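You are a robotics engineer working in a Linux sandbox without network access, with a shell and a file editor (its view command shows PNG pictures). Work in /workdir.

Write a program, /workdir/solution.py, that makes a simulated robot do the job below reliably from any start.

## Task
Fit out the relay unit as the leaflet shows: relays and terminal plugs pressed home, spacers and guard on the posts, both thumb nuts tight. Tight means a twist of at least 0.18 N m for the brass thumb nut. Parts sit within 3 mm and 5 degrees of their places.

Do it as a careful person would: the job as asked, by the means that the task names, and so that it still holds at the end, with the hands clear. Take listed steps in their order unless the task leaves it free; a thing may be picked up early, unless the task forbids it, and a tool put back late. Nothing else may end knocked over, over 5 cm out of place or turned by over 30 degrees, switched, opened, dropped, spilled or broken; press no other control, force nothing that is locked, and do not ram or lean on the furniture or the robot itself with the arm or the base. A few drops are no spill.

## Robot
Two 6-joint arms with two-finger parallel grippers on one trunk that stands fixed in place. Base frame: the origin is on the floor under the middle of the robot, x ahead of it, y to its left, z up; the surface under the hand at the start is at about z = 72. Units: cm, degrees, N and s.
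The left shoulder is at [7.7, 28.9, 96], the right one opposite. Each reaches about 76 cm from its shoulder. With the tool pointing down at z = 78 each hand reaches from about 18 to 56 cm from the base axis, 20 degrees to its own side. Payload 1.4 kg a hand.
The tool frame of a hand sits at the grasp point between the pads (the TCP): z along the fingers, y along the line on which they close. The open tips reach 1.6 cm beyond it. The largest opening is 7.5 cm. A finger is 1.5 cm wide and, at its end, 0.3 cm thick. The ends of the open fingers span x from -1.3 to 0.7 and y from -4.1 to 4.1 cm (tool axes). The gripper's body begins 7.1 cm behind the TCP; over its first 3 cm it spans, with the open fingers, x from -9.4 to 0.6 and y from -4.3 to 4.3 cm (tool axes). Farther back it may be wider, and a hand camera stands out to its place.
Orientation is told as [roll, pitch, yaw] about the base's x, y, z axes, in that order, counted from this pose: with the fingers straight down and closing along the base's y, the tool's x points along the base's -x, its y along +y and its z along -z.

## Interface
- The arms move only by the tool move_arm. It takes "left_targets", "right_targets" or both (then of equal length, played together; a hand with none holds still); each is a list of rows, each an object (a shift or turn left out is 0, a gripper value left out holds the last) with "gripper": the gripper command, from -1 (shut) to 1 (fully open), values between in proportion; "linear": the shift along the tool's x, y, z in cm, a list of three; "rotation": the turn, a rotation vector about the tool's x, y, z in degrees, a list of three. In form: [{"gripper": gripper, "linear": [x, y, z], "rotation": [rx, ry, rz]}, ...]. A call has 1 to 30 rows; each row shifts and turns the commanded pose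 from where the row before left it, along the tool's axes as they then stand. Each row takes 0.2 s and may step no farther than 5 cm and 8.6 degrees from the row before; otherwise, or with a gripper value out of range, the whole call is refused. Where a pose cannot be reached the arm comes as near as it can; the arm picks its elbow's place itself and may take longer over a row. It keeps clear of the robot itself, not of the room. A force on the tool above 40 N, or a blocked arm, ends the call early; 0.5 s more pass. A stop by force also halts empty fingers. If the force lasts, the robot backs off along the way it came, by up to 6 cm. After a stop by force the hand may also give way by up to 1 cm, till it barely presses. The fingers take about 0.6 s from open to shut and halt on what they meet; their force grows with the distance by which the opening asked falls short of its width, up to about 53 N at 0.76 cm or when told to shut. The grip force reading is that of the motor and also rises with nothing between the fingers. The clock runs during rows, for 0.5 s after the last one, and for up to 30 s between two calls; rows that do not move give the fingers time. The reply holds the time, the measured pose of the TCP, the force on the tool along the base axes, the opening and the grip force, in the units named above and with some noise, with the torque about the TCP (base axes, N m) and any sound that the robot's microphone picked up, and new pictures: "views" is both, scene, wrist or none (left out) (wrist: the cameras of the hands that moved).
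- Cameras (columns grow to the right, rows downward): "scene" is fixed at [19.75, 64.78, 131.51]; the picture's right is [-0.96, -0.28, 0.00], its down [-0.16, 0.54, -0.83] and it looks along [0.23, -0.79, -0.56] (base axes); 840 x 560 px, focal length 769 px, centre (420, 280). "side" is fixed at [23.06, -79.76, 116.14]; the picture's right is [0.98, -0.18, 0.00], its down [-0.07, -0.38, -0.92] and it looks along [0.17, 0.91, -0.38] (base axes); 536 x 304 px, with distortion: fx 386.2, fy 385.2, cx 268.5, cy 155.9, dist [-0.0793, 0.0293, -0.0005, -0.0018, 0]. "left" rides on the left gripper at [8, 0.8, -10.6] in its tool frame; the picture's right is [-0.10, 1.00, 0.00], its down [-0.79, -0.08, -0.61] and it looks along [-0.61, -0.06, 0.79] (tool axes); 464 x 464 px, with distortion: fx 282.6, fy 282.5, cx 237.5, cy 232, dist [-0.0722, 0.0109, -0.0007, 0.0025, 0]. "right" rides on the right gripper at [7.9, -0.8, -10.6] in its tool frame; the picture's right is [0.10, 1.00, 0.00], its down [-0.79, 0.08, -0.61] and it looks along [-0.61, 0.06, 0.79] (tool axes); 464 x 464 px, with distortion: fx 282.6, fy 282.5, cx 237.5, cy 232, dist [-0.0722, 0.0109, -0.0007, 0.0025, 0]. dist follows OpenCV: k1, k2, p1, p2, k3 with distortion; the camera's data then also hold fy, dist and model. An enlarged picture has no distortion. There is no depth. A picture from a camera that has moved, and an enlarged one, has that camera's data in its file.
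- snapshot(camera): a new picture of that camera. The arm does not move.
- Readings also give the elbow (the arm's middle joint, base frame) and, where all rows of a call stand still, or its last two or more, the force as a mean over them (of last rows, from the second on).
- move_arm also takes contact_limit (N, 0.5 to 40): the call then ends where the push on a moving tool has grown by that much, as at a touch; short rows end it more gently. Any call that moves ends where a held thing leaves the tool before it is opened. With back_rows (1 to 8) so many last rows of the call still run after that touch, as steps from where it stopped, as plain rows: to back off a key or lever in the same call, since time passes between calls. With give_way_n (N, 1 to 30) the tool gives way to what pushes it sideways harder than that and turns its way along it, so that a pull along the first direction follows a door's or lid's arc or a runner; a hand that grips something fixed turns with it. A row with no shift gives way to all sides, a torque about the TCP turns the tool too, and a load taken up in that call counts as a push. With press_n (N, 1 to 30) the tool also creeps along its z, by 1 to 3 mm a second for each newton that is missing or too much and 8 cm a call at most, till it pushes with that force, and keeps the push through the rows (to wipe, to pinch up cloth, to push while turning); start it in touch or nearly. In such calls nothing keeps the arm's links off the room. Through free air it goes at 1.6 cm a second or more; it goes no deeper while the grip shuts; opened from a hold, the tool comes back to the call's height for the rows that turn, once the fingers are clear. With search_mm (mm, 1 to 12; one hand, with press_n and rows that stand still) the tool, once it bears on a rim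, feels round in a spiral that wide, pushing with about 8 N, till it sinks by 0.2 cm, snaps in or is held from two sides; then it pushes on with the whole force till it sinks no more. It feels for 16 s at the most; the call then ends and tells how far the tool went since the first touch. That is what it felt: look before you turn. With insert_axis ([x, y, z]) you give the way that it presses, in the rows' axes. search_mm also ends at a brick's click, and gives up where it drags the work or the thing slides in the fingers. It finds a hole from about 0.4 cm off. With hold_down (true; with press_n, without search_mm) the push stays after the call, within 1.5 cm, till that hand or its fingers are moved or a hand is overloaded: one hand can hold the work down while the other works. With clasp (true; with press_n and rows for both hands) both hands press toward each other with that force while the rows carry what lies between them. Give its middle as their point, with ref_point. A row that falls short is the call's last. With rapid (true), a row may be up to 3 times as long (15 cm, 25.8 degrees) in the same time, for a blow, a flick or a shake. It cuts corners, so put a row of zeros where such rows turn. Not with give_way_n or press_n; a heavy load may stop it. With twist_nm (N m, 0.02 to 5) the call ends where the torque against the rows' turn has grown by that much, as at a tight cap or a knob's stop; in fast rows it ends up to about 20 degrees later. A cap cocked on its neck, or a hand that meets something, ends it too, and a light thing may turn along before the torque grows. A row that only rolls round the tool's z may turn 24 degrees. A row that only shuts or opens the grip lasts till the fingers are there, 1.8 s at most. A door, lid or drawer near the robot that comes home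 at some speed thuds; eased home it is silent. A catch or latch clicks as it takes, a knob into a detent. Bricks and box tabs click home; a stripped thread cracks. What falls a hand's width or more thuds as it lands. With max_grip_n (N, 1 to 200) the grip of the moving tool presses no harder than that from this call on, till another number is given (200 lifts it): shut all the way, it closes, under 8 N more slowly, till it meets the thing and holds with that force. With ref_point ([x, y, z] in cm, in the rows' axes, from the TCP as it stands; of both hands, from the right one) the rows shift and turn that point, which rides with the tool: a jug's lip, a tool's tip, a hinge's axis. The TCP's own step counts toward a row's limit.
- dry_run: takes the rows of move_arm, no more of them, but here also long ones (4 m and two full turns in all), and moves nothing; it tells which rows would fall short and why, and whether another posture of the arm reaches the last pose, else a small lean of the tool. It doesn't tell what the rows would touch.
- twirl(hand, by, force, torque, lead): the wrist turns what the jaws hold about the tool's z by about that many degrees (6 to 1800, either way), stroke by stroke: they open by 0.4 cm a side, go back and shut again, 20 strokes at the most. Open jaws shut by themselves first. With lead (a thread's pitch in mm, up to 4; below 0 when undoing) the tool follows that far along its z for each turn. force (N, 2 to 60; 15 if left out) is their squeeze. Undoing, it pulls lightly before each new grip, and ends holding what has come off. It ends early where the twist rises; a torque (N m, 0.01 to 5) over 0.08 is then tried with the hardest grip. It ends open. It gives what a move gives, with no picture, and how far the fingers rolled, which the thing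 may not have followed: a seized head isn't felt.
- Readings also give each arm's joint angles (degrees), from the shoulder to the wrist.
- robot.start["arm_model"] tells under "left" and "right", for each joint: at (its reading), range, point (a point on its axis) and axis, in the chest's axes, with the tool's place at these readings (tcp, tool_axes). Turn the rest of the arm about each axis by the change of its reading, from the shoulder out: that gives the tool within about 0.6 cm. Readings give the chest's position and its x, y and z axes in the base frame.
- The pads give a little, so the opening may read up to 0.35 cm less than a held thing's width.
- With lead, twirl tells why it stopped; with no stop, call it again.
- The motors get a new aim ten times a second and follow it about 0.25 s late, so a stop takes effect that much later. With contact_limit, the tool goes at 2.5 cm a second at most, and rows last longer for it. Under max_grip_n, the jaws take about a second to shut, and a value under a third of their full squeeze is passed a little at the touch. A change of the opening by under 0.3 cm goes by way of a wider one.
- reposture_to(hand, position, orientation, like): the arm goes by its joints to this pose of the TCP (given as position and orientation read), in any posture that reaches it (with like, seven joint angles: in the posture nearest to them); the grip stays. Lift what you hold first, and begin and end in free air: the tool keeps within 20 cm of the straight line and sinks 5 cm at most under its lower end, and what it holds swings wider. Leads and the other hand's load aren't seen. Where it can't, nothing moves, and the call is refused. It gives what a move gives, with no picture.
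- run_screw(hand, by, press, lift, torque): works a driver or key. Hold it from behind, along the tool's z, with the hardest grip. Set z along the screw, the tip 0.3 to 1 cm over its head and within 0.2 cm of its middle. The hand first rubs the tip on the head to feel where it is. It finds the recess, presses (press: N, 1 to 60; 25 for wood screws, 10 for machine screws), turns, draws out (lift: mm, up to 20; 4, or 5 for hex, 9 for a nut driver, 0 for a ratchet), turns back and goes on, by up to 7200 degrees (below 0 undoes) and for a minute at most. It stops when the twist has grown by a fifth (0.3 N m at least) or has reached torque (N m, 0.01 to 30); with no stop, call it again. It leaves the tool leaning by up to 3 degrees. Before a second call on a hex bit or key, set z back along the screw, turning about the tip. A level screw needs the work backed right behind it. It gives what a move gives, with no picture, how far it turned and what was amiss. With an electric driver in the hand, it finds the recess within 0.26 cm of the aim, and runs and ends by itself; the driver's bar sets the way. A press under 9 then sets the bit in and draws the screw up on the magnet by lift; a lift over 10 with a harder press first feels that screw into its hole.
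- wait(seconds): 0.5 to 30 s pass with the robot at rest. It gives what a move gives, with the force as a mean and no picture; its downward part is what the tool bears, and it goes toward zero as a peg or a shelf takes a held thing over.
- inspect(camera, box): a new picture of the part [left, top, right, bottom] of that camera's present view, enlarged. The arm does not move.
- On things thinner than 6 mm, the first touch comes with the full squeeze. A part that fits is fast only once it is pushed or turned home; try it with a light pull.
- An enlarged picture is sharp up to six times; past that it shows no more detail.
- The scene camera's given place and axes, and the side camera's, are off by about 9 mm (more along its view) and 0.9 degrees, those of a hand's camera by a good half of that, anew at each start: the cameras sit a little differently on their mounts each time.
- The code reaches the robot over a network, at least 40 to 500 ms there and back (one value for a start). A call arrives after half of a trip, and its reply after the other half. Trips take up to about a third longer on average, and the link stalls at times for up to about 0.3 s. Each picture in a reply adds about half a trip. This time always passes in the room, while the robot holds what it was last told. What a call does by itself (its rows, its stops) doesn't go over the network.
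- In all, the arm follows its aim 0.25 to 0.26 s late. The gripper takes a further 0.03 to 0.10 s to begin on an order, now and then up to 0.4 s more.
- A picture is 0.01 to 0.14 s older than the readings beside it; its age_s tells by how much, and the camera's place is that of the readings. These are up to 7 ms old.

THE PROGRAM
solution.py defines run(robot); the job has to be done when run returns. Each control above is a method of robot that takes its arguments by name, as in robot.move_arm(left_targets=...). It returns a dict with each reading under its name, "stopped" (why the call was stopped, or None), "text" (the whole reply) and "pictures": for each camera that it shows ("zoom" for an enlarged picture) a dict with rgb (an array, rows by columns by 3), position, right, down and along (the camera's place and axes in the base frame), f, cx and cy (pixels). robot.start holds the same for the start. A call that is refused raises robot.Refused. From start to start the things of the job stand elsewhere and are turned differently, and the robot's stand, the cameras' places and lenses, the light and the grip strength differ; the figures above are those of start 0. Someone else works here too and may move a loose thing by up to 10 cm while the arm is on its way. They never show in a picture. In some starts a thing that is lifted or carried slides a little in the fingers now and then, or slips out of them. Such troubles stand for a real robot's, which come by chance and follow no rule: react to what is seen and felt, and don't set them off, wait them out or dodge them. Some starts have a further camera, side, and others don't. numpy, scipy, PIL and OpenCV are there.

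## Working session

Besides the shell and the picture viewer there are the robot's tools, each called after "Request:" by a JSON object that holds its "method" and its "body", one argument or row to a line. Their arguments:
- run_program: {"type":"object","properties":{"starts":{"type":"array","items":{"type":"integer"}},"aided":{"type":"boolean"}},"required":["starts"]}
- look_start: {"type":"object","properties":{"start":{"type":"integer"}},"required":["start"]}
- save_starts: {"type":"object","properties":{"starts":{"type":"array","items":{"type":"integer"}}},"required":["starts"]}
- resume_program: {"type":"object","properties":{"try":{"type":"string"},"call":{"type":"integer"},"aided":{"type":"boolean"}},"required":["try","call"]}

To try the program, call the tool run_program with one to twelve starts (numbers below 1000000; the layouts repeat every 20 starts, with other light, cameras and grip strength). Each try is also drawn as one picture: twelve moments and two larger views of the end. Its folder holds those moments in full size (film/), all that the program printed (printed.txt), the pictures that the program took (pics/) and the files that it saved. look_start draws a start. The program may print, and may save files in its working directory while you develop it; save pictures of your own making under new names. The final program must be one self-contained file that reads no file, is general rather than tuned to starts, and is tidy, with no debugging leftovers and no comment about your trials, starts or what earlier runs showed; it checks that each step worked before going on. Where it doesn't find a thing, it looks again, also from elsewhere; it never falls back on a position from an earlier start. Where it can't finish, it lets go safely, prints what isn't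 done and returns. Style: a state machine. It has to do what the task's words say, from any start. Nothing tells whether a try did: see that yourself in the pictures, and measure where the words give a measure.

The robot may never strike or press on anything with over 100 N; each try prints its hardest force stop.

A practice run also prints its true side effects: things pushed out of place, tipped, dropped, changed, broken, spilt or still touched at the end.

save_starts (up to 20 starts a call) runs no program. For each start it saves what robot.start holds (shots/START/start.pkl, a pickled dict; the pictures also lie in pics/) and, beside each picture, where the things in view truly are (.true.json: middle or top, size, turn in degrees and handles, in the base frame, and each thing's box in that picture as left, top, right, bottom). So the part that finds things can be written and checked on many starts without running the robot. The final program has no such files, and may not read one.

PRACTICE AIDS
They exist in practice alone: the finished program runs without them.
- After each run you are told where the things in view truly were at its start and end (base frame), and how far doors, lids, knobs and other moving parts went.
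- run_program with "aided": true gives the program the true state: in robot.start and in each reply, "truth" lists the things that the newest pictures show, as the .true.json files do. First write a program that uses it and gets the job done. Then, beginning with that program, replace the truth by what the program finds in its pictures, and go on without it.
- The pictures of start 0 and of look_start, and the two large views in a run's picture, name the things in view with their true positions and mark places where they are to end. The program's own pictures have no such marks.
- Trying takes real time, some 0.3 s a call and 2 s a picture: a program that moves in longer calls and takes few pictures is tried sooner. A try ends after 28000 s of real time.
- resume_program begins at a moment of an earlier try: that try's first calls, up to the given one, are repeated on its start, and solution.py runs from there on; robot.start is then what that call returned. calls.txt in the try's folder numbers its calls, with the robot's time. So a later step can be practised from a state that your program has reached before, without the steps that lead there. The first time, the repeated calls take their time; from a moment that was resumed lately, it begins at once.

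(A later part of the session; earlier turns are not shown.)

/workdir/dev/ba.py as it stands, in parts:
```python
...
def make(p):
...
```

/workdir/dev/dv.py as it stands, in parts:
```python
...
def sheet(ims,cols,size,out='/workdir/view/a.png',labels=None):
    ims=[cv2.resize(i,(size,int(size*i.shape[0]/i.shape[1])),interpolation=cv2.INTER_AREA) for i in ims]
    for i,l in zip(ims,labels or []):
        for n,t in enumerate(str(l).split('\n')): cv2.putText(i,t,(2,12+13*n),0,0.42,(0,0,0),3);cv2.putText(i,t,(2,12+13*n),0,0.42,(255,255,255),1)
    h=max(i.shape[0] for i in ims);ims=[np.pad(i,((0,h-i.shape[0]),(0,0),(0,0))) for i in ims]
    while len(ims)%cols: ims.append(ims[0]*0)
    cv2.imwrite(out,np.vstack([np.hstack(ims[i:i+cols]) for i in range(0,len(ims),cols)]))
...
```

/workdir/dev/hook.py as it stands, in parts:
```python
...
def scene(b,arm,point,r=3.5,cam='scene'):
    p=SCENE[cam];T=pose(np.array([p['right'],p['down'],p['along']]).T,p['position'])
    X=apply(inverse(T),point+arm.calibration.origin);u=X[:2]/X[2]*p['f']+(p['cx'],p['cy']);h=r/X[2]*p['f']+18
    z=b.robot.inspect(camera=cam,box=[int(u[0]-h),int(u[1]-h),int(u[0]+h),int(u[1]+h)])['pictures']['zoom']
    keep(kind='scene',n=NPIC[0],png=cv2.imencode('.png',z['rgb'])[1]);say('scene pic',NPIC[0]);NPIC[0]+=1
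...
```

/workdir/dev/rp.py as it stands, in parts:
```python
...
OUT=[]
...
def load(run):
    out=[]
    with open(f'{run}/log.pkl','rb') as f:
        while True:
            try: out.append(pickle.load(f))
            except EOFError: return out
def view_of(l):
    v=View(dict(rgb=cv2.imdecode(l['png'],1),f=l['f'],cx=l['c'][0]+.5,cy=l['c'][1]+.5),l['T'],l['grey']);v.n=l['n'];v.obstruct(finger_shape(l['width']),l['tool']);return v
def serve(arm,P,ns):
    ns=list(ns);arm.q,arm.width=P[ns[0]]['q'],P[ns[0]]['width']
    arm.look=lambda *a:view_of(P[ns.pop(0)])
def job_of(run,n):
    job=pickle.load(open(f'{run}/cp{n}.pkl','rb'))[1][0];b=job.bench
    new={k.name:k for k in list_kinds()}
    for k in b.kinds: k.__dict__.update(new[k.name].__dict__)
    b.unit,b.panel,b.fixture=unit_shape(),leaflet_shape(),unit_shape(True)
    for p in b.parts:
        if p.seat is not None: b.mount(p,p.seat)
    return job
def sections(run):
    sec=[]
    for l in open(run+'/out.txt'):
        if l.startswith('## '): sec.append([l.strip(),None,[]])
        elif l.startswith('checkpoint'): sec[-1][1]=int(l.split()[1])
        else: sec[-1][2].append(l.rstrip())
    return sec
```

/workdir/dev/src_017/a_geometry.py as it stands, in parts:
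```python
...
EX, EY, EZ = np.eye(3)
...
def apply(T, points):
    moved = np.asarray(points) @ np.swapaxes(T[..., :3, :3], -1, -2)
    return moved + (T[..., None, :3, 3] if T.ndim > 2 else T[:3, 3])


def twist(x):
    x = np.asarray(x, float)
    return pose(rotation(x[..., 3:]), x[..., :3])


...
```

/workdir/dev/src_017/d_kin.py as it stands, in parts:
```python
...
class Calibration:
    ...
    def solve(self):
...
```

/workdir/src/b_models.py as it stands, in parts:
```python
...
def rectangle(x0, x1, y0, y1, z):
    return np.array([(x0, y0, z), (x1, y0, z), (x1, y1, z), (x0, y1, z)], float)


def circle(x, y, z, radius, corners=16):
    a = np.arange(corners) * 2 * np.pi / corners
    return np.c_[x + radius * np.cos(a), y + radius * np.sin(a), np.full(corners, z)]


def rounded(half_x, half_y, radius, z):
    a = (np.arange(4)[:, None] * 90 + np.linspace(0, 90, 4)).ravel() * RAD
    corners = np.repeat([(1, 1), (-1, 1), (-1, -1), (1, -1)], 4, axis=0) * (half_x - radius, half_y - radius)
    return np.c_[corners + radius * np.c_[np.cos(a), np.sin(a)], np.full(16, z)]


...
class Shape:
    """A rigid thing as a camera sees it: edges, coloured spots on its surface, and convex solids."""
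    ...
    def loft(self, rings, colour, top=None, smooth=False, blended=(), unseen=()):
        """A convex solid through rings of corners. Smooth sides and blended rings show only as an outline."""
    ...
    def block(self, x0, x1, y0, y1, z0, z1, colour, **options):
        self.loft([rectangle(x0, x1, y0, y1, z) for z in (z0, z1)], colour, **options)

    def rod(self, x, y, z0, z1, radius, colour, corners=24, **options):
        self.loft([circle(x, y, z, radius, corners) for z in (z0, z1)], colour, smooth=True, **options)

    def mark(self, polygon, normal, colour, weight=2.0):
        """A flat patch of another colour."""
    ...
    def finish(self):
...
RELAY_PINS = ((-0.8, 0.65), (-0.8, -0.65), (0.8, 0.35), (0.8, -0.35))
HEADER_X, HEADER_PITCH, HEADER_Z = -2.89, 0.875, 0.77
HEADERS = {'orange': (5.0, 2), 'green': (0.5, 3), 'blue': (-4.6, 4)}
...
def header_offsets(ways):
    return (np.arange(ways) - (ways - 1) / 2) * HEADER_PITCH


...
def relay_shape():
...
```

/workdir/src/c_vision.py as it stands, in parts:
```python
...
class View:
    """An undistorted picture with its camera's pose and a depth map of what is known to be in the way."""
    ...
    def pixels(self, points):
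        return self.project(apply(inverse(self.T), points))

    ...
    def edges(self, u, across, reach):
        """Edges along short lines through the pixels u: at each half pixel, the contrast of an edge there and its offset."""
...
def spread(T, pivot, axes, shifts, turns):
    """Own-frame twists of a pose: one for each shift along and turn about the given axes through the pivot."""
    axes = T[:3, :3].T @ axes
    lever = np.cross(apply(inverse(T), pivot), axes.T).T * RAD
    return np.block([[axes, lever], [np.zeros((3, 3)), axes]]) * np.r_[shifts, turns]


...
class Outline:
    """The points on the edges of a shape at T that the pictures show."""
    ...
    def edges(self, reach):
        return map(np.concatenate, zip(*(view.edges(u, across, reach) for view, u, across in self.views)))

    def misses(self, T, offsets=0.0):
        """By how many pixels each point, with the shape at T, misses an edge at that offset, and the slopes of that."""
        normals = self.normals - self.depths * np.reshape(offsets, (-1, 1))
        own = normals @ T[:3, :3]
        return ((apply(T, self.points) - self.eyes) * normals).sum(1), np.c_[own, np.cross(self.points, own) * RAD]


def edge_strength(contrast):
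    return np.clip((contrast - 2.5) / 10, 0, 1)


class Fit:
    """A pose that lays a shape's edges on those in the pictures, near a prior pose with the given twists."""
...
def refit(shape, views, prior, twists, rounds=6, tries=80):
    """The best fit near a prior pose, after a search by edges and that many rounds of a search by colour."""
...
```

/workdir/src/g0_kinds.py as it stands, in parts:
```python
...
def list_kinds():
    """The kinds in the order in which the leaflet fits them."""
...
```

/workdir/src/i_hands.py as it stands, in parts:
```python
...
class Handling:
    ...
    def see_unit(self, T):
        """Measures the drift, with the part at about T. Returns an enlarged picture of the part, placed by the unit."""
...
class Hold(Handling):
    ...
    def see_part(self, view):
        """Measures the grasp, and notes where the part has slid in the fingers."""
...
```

View /workdir/view/a.png

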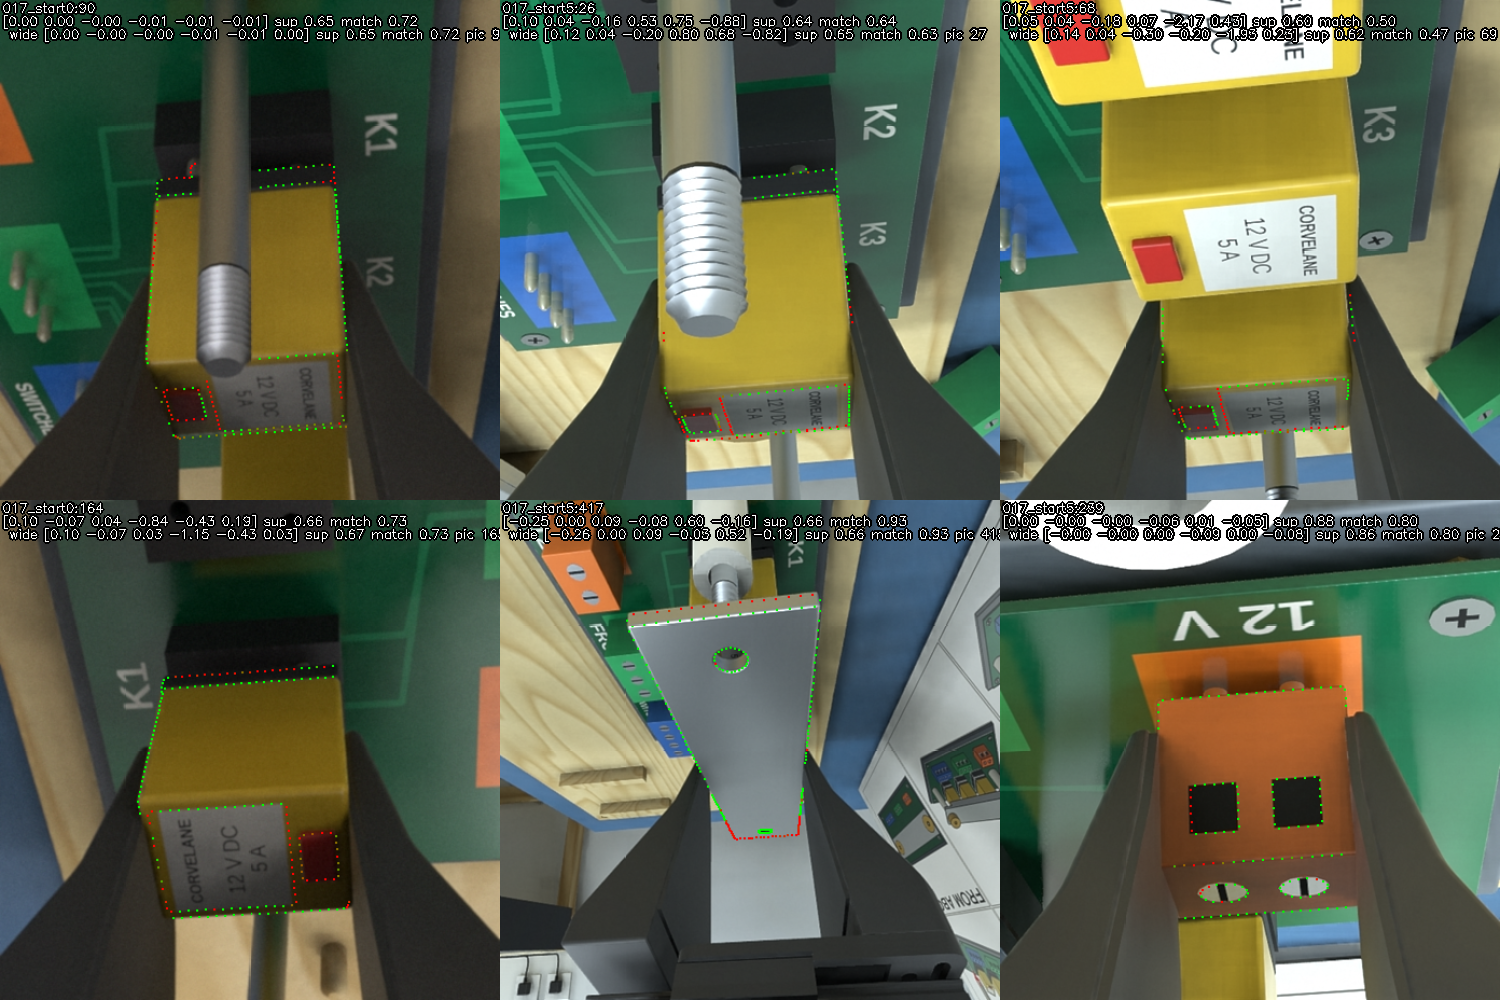

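```bash
cd /workdir/dev; cat > r3.py <<'E'
"collect close views with poses"
from rp import *
D={}
for run in sorted(glob.glob('../runs/017*')):
    P={l['n']:l for l in load(run) if l['kind']=='pic'}
    K={k.name:k for k in list_kinds()}
    for title,cp,lines in sections(run):
        for l in lines:
            m=re.match(r'examine (.*) \[(.*)\] \[(.*)\] sup (\S+)',l)
            if m and float(m[4])>0.6:
                for n in map(int,m[2].split(',')):
                    v=view_of(P[n]);T=twist(np.array(m[3].split(),float));k=K[m[1]]
                    f=refit(k.shape,[v],T,spread(T,apply(T,k.shape.centre),np.eye(3),[.25]*3,[3]*3))
                    if f.support>0.6: v.masks={};v.tone=None;D.setdefault(m[1],[]).append((v,f.T,f.support))
        if 'INSERT' in title and 'spacer' not in title:
            job=job_of(run,cp);h=job.hold
            ns=[int(l.split()[-1]) for l in lines if l.startswith('  unit')][:2]
            for n in ns:
                serve(h.arm,P,[n,n+1]);v=h.see_unit(h.pose);h.see_part(v);v.masks={};v.tone=None
                D.setdefault(h.kind.name,[]).append((v,h.pose,float(re.search(r'sup (\S+)',OUT[-1])[1])))
for k,v in D.items(): print(k,len(v),np.array([x[2] for x in v]))
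pickle.dump({k:[(v.__dict__,T) for v,T,s in x] for k,x in D.items()},open('close.pkl','wb'))
E
python3 r3.py
cat > r4.py <<'E'
from rp import *
D=pickle.load(open('close.pkl','rb'))
def mk(d):
    v=View.__new__(View);v.__dict__.update(d);return v
def relay(p):
    hx,hy,height,radius,base,bx,by,l0,l1,ly,lz,b0,b1,bw,bz=p
    s=Shape()
    s.block(-bx,bx,-by,by,0.0,base,None)
    rings=[rounded(hx-radius*(1-c),hy-radius*(1-c),radius*max(c,0.05),height-radius*(1-up)) for c,up in((1,0),(0.866,0.5),(0.5,0.866),(0,1))]
    s.loft([rounded(hx,hy,radius,base)]+rings,None,smooth=True,blended=(1,2,3,4),unseen=(0,))
    s.mark(rectangle(l0,l1,-ly,ly,lz),EZ,None)
    s.block(b0,b1,-bw,bw,height,bz,None,unseen=(0,))
    for x,y in RELAY_PINS: s.loft([circle(x,y,z,r,12) for z,r in((0,0.13),(-0.6,0.13),(-0.7,0.05))],None,smooth=True,blended=(1,2),unseen=(0,))
    return s.finish()
def plug(p,ways):
    hx,end,h,r,sz,sx,w,z0,z1=p
    s=Shape(0.17);half=ways*HEADER_PITCH/2+end
    s.block(-hx,hx,-half,half,0.0,h,None)
    for y in header_offsets(ways):
        s.mark(circle(sx,y,sz,r),EZ,None);s.mark([(-hx,y+side,z) for side,z in((-w,z0),(w,z0),(w,z1),(-w,z1))],-EX,None)
    return s.finish()
def score(shapes,data,upd=False):
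    tot=[]
    for i,(k,v,T) in enumerate(data):
        s=shapes[k];tw=spread(T,apply(T,s.centre),np.eye(3),[.3]*3,[3]*3)
        f=Fit(s,[v],T,T,tw,(4,2.5));o=Outline(s,[v],f.T);c,off=o.edges(3)
        tot.append((edge_strength(c)*np.exp(-0.5*(off/0.8)**2)).max(1)@o.share/o.share.sum())
        if upd: data[i]=(k,v,f.T)
    return np.mean(tot)
if sys.argv[1]=='relay':
    data=[(0,mk(d),T) for d,T in D['relay'][::2]];make=lambda p:[relay(p)];names='hx hy height radius base bx by l0 l1 ly lz b0 b1 bw bz'.split()
    p=np.array([1.35,1.05,3.42,.12,.36,1.35,1.05,-.6,1.22,.86,3.42,-1.22,-.73,.39,3.48]);free=range(1,15)
else:
    data=[(i,mk(d),T) for i,c in enumerate(HEADERS) for d,T in D[c+' plug']];make=lambda p:[plug(p,w) for w in(2,3,4)];names='hx end h r sz sx w z0 z1'.split()
    p=np.array([.75,.15,2.0,.266,2.035,0,.25,1.08,1.65]);free=range(9)
best=score(make(p),data,True);print(len(data),best)
for step in(0.04,0.02,0.02,0.01):
    for i in free:
        for sg in(1,-1):
            ok=False
            while True:
                q=p.copy();q[i]+=sg*step;s=score(make(q),data)
                if s<=best+3e-4: break
                p,best,ok=q,s,True
            if ok: break
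    best=score(make(p),data,True);print(step,'%.3f'%best,' '.join(f'{n}={x:.2f}' for n,x in zip(names,p)),flush=True)
E
(python3 r4.py relay > a.txt & python3 r4.py plug > b.txt; wait); cat a.txt b.txt
```

```text
relay 48 [0.72 0.84 0.63 0.58 0.69 0.87 0.55 0.60 0.63 0.76 0.71 0.64 0.77 0.73 0.86 0.82 0.73 0.81 0.57 0.59 0.79 0.80 0.90 0.80 0.73 0.82 0.88 0.81 0.77 0.73 0.62 0.65 0.84 0.84 0.77 0.72 0.72 0.87 0.63 0.71 0.71 0.82 0.68
 0.63 0.76 0.83 0.70 0.65]
orange plug 20 [0.90 1.00 0.88 0.91 0.88 0.91 0.90 0.87 0.88 0.95 0.92 0.90 0.89 0.94 0.91 0.94 0.90 0.90 0.94 0.90]
green plug 13 [0.99 0.87 0.99 0.87 0.94 0.68 0.90 0.98 0.73 0.94 1.00 0.97 0.95]
blue plug 8 [0.93 0.93 0.85 0.89 0.92 0.96 0.96 0.97]
spacer 54 [0.99 0.99 0.84 0.89 0.93 0.98 0.89 0.87 0.95 0.83 0.78 0.81 0.77 0.87 0.76 0.74 0.86 0.86 0.77 0.86 0.70 0.86 0.70 0.85 0.71 0.85 0.70 0.85 0.74 0.85 0.72 0.85 0.72 0.85 0.71 0.85 0.72 0.86 0.76 0.85 0.73 0.85 0.72
 0.97 0.87 0.99 0.99 0.98 0.92 0.90 0.85 0.91 0.93 0.82]
guard 14 [0.75 0.87 0.78 0.82 0.83 0.80 0.96 0.80 0.59 0.61 0.90 0.82 0.74 0.81]
nut 10 [0.86 0.84 0.94 0.93 0.95 0.91 0.99 0.99 0.99 0.98]
24 0.6421947427640654
0.04 0.787 hx=1.35 hy=1.05 height=3.50 radius=0.12 base=0.44 bx=1.35 by=1.05 l0=-0.60 l1=1.22 ly=0.86 lz=3.42 b0=-1.14 b1=-0.73 bw=0.39 bz=3.44
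41 0.837093254937569
0.04 0.837 hx=0.75 end=0.15 h=2.00 r=0.27 sz=2.04 sx=0.00 w=0.25 z0=1.08 z1=1.65
0.02 0.837 hx=0.75 end=0.15 h=2.00 r=0.27 sz=2.04 sx=0.00 w=0.25 z0=1.08 z1=1.65
0.02 0.837 hx=0.75 end=0.15 h=2.00 r=0.27 sz=2.04 sx=0.00 w=0.25 z0=1.08 z1=1.65
0.01 0.845 hx=0.74 end=0.15 h=2.00 r=0.27 sz=2.03 sx=0.00 w=0.25 z0=1.08 z1=1.64Traceback (most recent call last):
  File "/workdir/dev/r4.py", line 42, in <module>
    q=p.copy();q[i]+=sg*step;s=score(make(q),data)
                                     ~~~~^^^
  File "/workdir/dev/r4.py", line 31, in <lambda>
    data=[(0,mk(d),T) for d,T in D['relay'][::2]];make=lambda p:[relay(p)];names='hx hy height radius base bx by l0 l1 ly lz b0 b1 bw bz'.split()
                                                                 ~~~~~^^^
  File "/workdir/dev/r4.py", line 12, in relay
    s.block(b0,b1,-bw,bw,height,bz,None,unseen=(0,))
    ~~~~~~~^^^^^^^^^^^^^^^^^^^^^^^^^^^^^^^^^^^^^^^^^
  File "<string>", line 186, in block
  File "<string>", line 183, in loft
  File "<string>", line 120, in face_planes
  File "scipy/spatial/_qhull.pyx", line 2492, in scipy.spatial._qhull.ConvexHull.__init__
  File "scipy/spatial/_qhull.pyx", line 356, in scipy.spatial._qhull._Qhull.__init__
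scipy.spatial._qhull.QhullError: QH6154 Qhull precision error: Initial simplex is flat (facet 1 is coplanar with the interior point)

While executing:  | qhull i Qt
Options selected for Qhull 2020.2.r 2020/08/31:
  run-id 2053372880  incidence  Qtriangulate  _pre-merge  _zero-centrum
  _max-width 0.78  Error-roundoff 4.1e-15  _one-merge 2.9e-14
  _near-inside 1.4e-13  Visible-distance 8.2e-15  U-max-coplanar 8.2e-15
  Width-outside 1.6e-14  _wide-facet 4.9e-14  _maxoutside 3.3e-14

The input to qhull appears to be less than 3 dimensional, or a
computation has overflowed.

Qhull could not construct a clearly convex simplex from points:
- p3(v4):  -1.1  0.39   3.4
- p2(v3): -0.73  0.39   3.4
- p1(v2): -0.73 -0.39   3.4
- p0(v1):  -1.1 -0.39   3.4

The center point is coplanar with a facet, or a vertex is coplanar
with a neighboring facet.  The maximum round off error for
computing distances is 4.1e-15.  The center point, facets and distances
to the center point are as follows:

center point   -0.935        0     3.44

facet p2 p1 p0 distance=    0
facet p3 p1 p0 distance=    0
facet p3 p2 p0 distance=    0
facet p3 p2 p1 distance=    0

These points either have a maximum or minimum x-coordinate, or
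they maximize the determinant for k coordinates.  Trial points
are first selected from points that maximize a coordinate.

The min and max coordinates for each dimension are:
  0:     -1.14  -2.225e-308  difference= 1.14
  1:     -0.39      0.39  difference= 0.78
  2:      3.44      3.44  difference=    0

If the input should be full dimensional, you have several options that
may determine an initial simplex:
  - use 'QJ'  to joggle the input and make it full dimensional
  - use 'QbB' to scale the points to the unit cube
  - use 'QR0' to randomly rotate the input for different maximum points
  - use 'Qs'  to search all points for the initial simplex
  - use 'En'  to specify a maximum roundoff error less than 4.1e-15.
  - trace execution with 'T3' to see the determinant for each point.

If the input is lower dimensional:
  - use 'QJ' to joggle the input and make it full dimensional
  - use 'Qbk:0Bk:0' to delete coordinate k from the input.  You should
    pick the coordinate with the least range.  The hull will have the
    correct topology.
  - determine the flat containing the points, rotate the points
    into a coordinate plane, and delete the other coordinates.
  - add one or more points to make the input full dimensional.
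```

```bash
cd /workdir/dev; sed -i 's/s.block(b0,b1,-bw,bw,height,bz,None,unseen=(0,))/s.mark(rectangle(b0,b1,-bw,bw,bz),EZ,None)/; s/p=np.array(\[1.35,1.05,3.42,.12,.36,1.35,1.05,-.6,1.22,.86,3.42,-1.22,-.73,.39,3.48\])/p=np.array([1.35,1.05,3.46,.12,.44,1.35,1.05,-.6,1.22,.86,3.46,-1.16,-.73,.39,3.5])/; s/D\[.relay.\]\[::2\]/D["relay"]/' r4.py; python3 r4.py relay; python3 - <<'E'
from dv import *
D=pickle.load(open('close.pkl','rb'))['relay']
ims=[]
for i in (1,22,26,15,9,34):
    d,T=D[i];v=View.__new__(View);v.__dict__.update(d);u=v.pixels(apply(T,relay_shape().corners));c=(u.min(0)+u.max(0))/2;h=int(np.ptp(u,axis=0).max()/2+10)
    ims.append(cv2.resize(cv2.getRectSubPix(v.rgb,(2*h,2*h),tuple(c))[:,:,::-1],(500,500),interpolation=cv2.INTER_CUBIC))
sheet(ims,3,500)
E
```

```text
48 0.6558888397455379
0.04 0.750 hx=1.35 hy=1.05 height=3.54 radius=0.12 base=0.44 bx=1.35 by=1.05 l0=-0.60 l1=1.22 ly=0.86 lz=3.46 b0=-1.16 b1=-0.73 bw=0.39 bz=3.50
0.02 0.798 hx=1.35 hy=1.07 height=3.52 radius=0.12 base=0.42 bx=1.35 by=1.05 l0=-0.60 l1=1.22 ly=0.86 lz=3.46 b0=-1.16 b1=-0.73 bw=0.39 bz=3.50
0.02 0.801 hx=1.35 hy=1.07 height=3.52 radius=0.10 base=0.42 bx=1.35 by=1.05 l0=-0.60 l1=1.22 ly=0.86 lz=3.46 b0=-1.16 b1=-0.73 bw=0.39 bz=3.50
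0.01 0.802 hx=1.35 hy=1.07 height=3.52 radius=0.09 base=0.41 bx=1.35 by=1.05 l0=-0.60 l1=1.22 ly=0.86 lz=3.46 b0=-1.16 b1=-0.73 bw=0.39 bz=3.50
```

View /workdir/view/a.png

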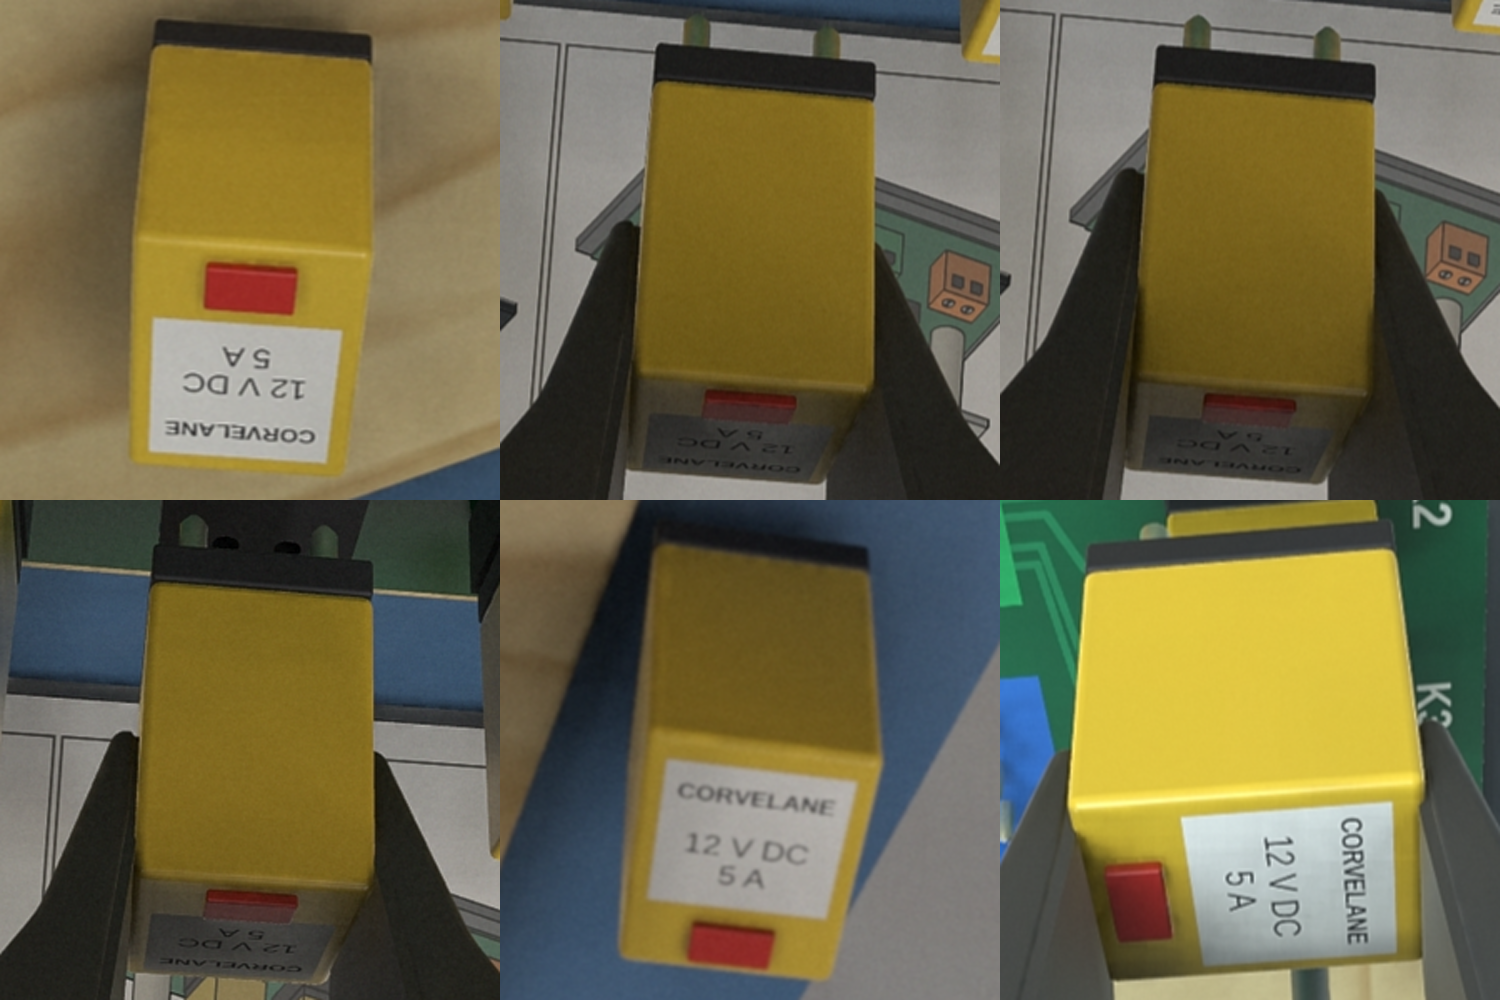

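```bash
cd /workdir/dev; python3 - <<'E'
import json,glob
for t in json.load(open(glob.glob('../shots/0/pics/*scene.true.json')[0])).get('things',[]) if isinstance(json.load(open(glob.glob('../shots/0/pics/*scene.true.json')[0])),dict) else json.load(open(glob.glob('../shots/0/pics/*scene.true.json')[0])): print({k:v for k,v in t.items() if k in('name','size','size_cm')})
E
cat > r5.py <<'E'
from rp import *
from scipy.spatial import cKDTree
D=pickle.load(open('close.pkl','rb'))
def mk(d):
    v=View.__new__(View);v.__dict__.update(d);return v
def relay(hx,hy,height,radius,base,dx,l0,l1,ly,b0,b1,bw,bz,px,py1,py2,pr,pl,pt):
    s=Shape()
    s.block(-hx-dx,hx+dx,-hy-dx,hy+dx,0.0,base,None)
    rings=[rounded(hx-radius*(1-c),hy-radius*(1-c),radius*max(c,0.05),height-radius*(1-up)) for c,up in((1,0),(0.866,0.5),(0.5,0.866),(0,1))]
    s.loft([rounded(hx,hy,radius,base)]+rings,None,smooth=True,blended=(1,2,3,4),unseen=(0,))
    s.mark(rectangle(l0,l1,-ly,ly,height),EZ,None)
    s.block(b0,b1,-bw,bw,height,height+bz,None)
    for x,y in((-px,py1),(-px,-py1),(px,py2),(px,-py2)): s.loft([circle(x,y,z,r,12) for z,r in((0,pr),(-pl,pr),(-pt,0.04))],None,smooth=True,blended=(1,2),unseen=(0,))
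    return s
def guard(hx,hy,t,fx,fy,fz,py,r):
    s=Shape(0.4);s.block(-hx,hx,-hy,hy,0.0,t,None)
    for x in(-hx,hx-fx): s.block(x,x+fx,-fy,fy,-fz,0.0,None,unseen=(1,))
    for y in(-py,py): s.mark(circle(0,y,t,r,24),EZ,None)
    return s
def spacer(r,h,ri):
    s=Shape(0.17);s.rod(0,0,0,h,r,None)
    for z,n in((0,-EZ),(h,EZ)): s.mark(circle(0,0,z,ri),n,None)
    return s
name=sys.argv[1]
make,p,fixed={'relay':(relay,dict(hx=1.35,hy=1.05,height=3.48,radius=.1,base=.41,dx=0,l0=-.55,l1=1.22,ly=.86,b0=-1.2,b1=-.72,bw=.4,bz=.12,px=.8,py1=.65,py2=.35,pr=.13,pl=.55,pt=.7),['hx']),
 'guard':(guard,dict(hx=1.9,hy=8,t=.3,fx=.2,fy=5.7,fz=.8,py=6.8,r=.38),['py']),'spacer':(spacer,dict(r=.7,h=4.9,ri=.335),['r'])}[name]
data=[[mk(d),T] for d,T in D[name]];free=[k for k in p if k not in fixed]
for it in range(8):
    base=make(**p).finish();tree=cKDTree(base.edge);dP=[]
    for k in free:
        s=make(**{**p,k:p[k]+1e-3});s.lines=[l[:5]+(b[5],) for l,b in zip(s.lines,base.lines)];dP.append((s.finish().edge-base.edge)/1e-3)
    dP=np.array(dP);H=np.eye(len(free))/0.05**2;g=np.zeros(len(free));sup=[];reach=6 if it<4 else 3
    for d in data:
        v,T=d;tw=spread(T,apply(T,base.centre),np.eye(3),[.25]*3,[3]*3);f=refit(base,[v],T,tw,0);d[1]=T=f.T;sup.append(f.support)
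        if f.support<0.55: continue
        o=Outline(base,[v],T);c,off=o.edges(reach);m=np.minimum(c,14+.15*c)*np.exp(-(off/reach)**2);b=np.arange(len(m)),m.argmax(1)
        miss,J=o.misses(T,off[b]);w=o.share*edge_strength(c[b])/(1+(miss*2.5/reach)**2)**2
        A=np.einsum('nj,knj->nk',J[:,:3],dP[:,tree.query(o.points)[1]]);Hp=J.T@(J*w[:,None])+np.linalg.inv(tw@tw.T);C=A.T@(J*w[:,None])
        H+=A.T@(A*w[:,None])-C@np.linalg.solve(Hp,C.T);g+=A.T@(w*miss)-C@np.linalg.solve(Hp,J.T@(w*miss))
    print('%.3f'%np.mean(sup),' '.join(f'{k}={x:.3f}' for k,x in p.items()),flush=True)
    for k,x in zip(free,-np.linalg.solve(H,g)): p[k]+=x
E
(python3 r5.py relay > a.txt & (python3 r5.py guard; python3 r5.py spacer) > b.txt; wait); cat a.txt; cat b.txt | awk 'NR%8<2'
```

```text
{'name': 'white spacer', 'size': [1.4, 1.4, 4.9]}
{'name': 'white spacer', 'size': [1.4, 1.4, 4.9]}
{'name': 'relay guard', 'size': [16.0, 3.8, 1.1]}
{'name': 'yellow relay', 'size': [2.1, 2.7, 4.2]}
{'name': 'yellow relay', 'size': [2.1, 2.7, 4.2]}
{'name': 'yellow relay', 'size': [2.1, 2.7, 4.2]}
{'name': 'orange terminal plug', 'size': [2.1, 1.5, 2.0]}
{'name': 'green terminal plug', 'size': [2.9, 1.5, 2.0]}
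{'name': 'blue terminal plug', 'size': [3.8, 1.5, 2.0]}
{'name': 'brass thumb nut', 'size': [2.6, 2.6, 1.3]}
{'name': 'brass thumb nut', 'size': [2.6, 2.6, 1.3]}
{'name': 'relay unit', 'size': [17.0, 10.6, 7.7]}
{'name': 'relay unit leaflet', 'size': [42.0, 13.6, 29.0]}
0.742 hx=1.350 hy=1.050 height=3.480 radius=0.100 base=0.410 dx=0.000 l0=-0.550 l1=1.220 ly=0.860 b0=-1.200 b1=-0.720 bw=0.400 bz=0.120 px=0.800 py1=0.650 py2=0.350 pr=0.130 pl=0.550 pt=0.700
0.838 hx=1.350 hy=1.052 height=3.429 radius=0.131 base=0.416 dx=-0.011 l0=-0.518 l1=1.251 ly=0.857 b0=-1.169 b1=-0.707 bw=0.394 bz=0.104 px=0.795 py1=0.643 py2=0.347 pr=0.134 pl=0.547 pt=0.706
0.874 hx=1.350 hy=1.050 height=3.394 radius=0.142 base=0.415 dx=-0.016 l0=-0.505 l1=1.266 ly=0.854 b0=-1.149 b1=-0.702 bw=0.393 bz=0.091 px=0.790 py1=0.643 py2=0.335 pr=0.136 pl=0.560 pt=0.731
0.885 hx=1.350 hy=1.049 height=3.381 radius=0.146 base=0.414 dx=-0.020 l0=-0.501 l1=1.271 ly=0.853 b0=-1.140 b1=-0.698 bw=0.394 bz=0.087 px=0.789 py1=0.646 py2=0.338 pr=0.138 pl=0.582 pt=0.741
0.883 hx=1.350 hy=1.048 height=3.376 radius=0.147 base=0.416 dx=-0.021 l0=-0.499 l1=1.273 ly=0.852 b0=-1.137 b1=-0.697 bw=0.394 bz=0.085 px=0.789 py1=0.647 py2=0.342 pr=0.138 pl=0.597 pt=0.737
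0.882 hx=1.350 hy=1.047 height=3.374 radius=0.142 base=0.417 dx=-0.021 l0=-0.499 l1=1.272 ly=0.852 b0=-1.137 b1=-0.697 bw=0.394 bz=0.085 px=0.791 py1=0.647 py2=0.348 pr=0.138 pl=0.606 pt=0.727
0.881 hx=1.350 hy=1.046 height=3.373 radius=0.140 base=0.417 dx=-0.021 l0=-0.499 l1=1.270 ly=0.852 b0=-1.137 b1=-0.697 bw=0.394 bz=0.085 px=0.793 py1=0.647 py2=0.352 pr=0.139 pl=0.609 pt=0.723
0.880 hx=1.350 hy=1.046 height=3.373 radius=0.140 base=0.417 dx=-0.021 l0=-0.499 l1=1.269 ly=0.852 b0=-1.137 b1=-0.697 bw=0.394 bz=0.085 px=0.793 py1=0.647 py2=0.353 pr=0.139 pl=0.610 pt=0.722
0.786 hx=1.900 hy=8.000 t=0.300 fx=0.200 fy=5.700 fz=0.800 py=6.800 r=0.380
0.838 hx=1.876 hy=7.983 t=0.361 fx=0.114 fy=5.809 fz=0.730 py=6.800 r=0.373
0.841 r=0.700 h=4.900 ri=0.335
0.852 r=0.700 h=4.803 ri=0.342
```

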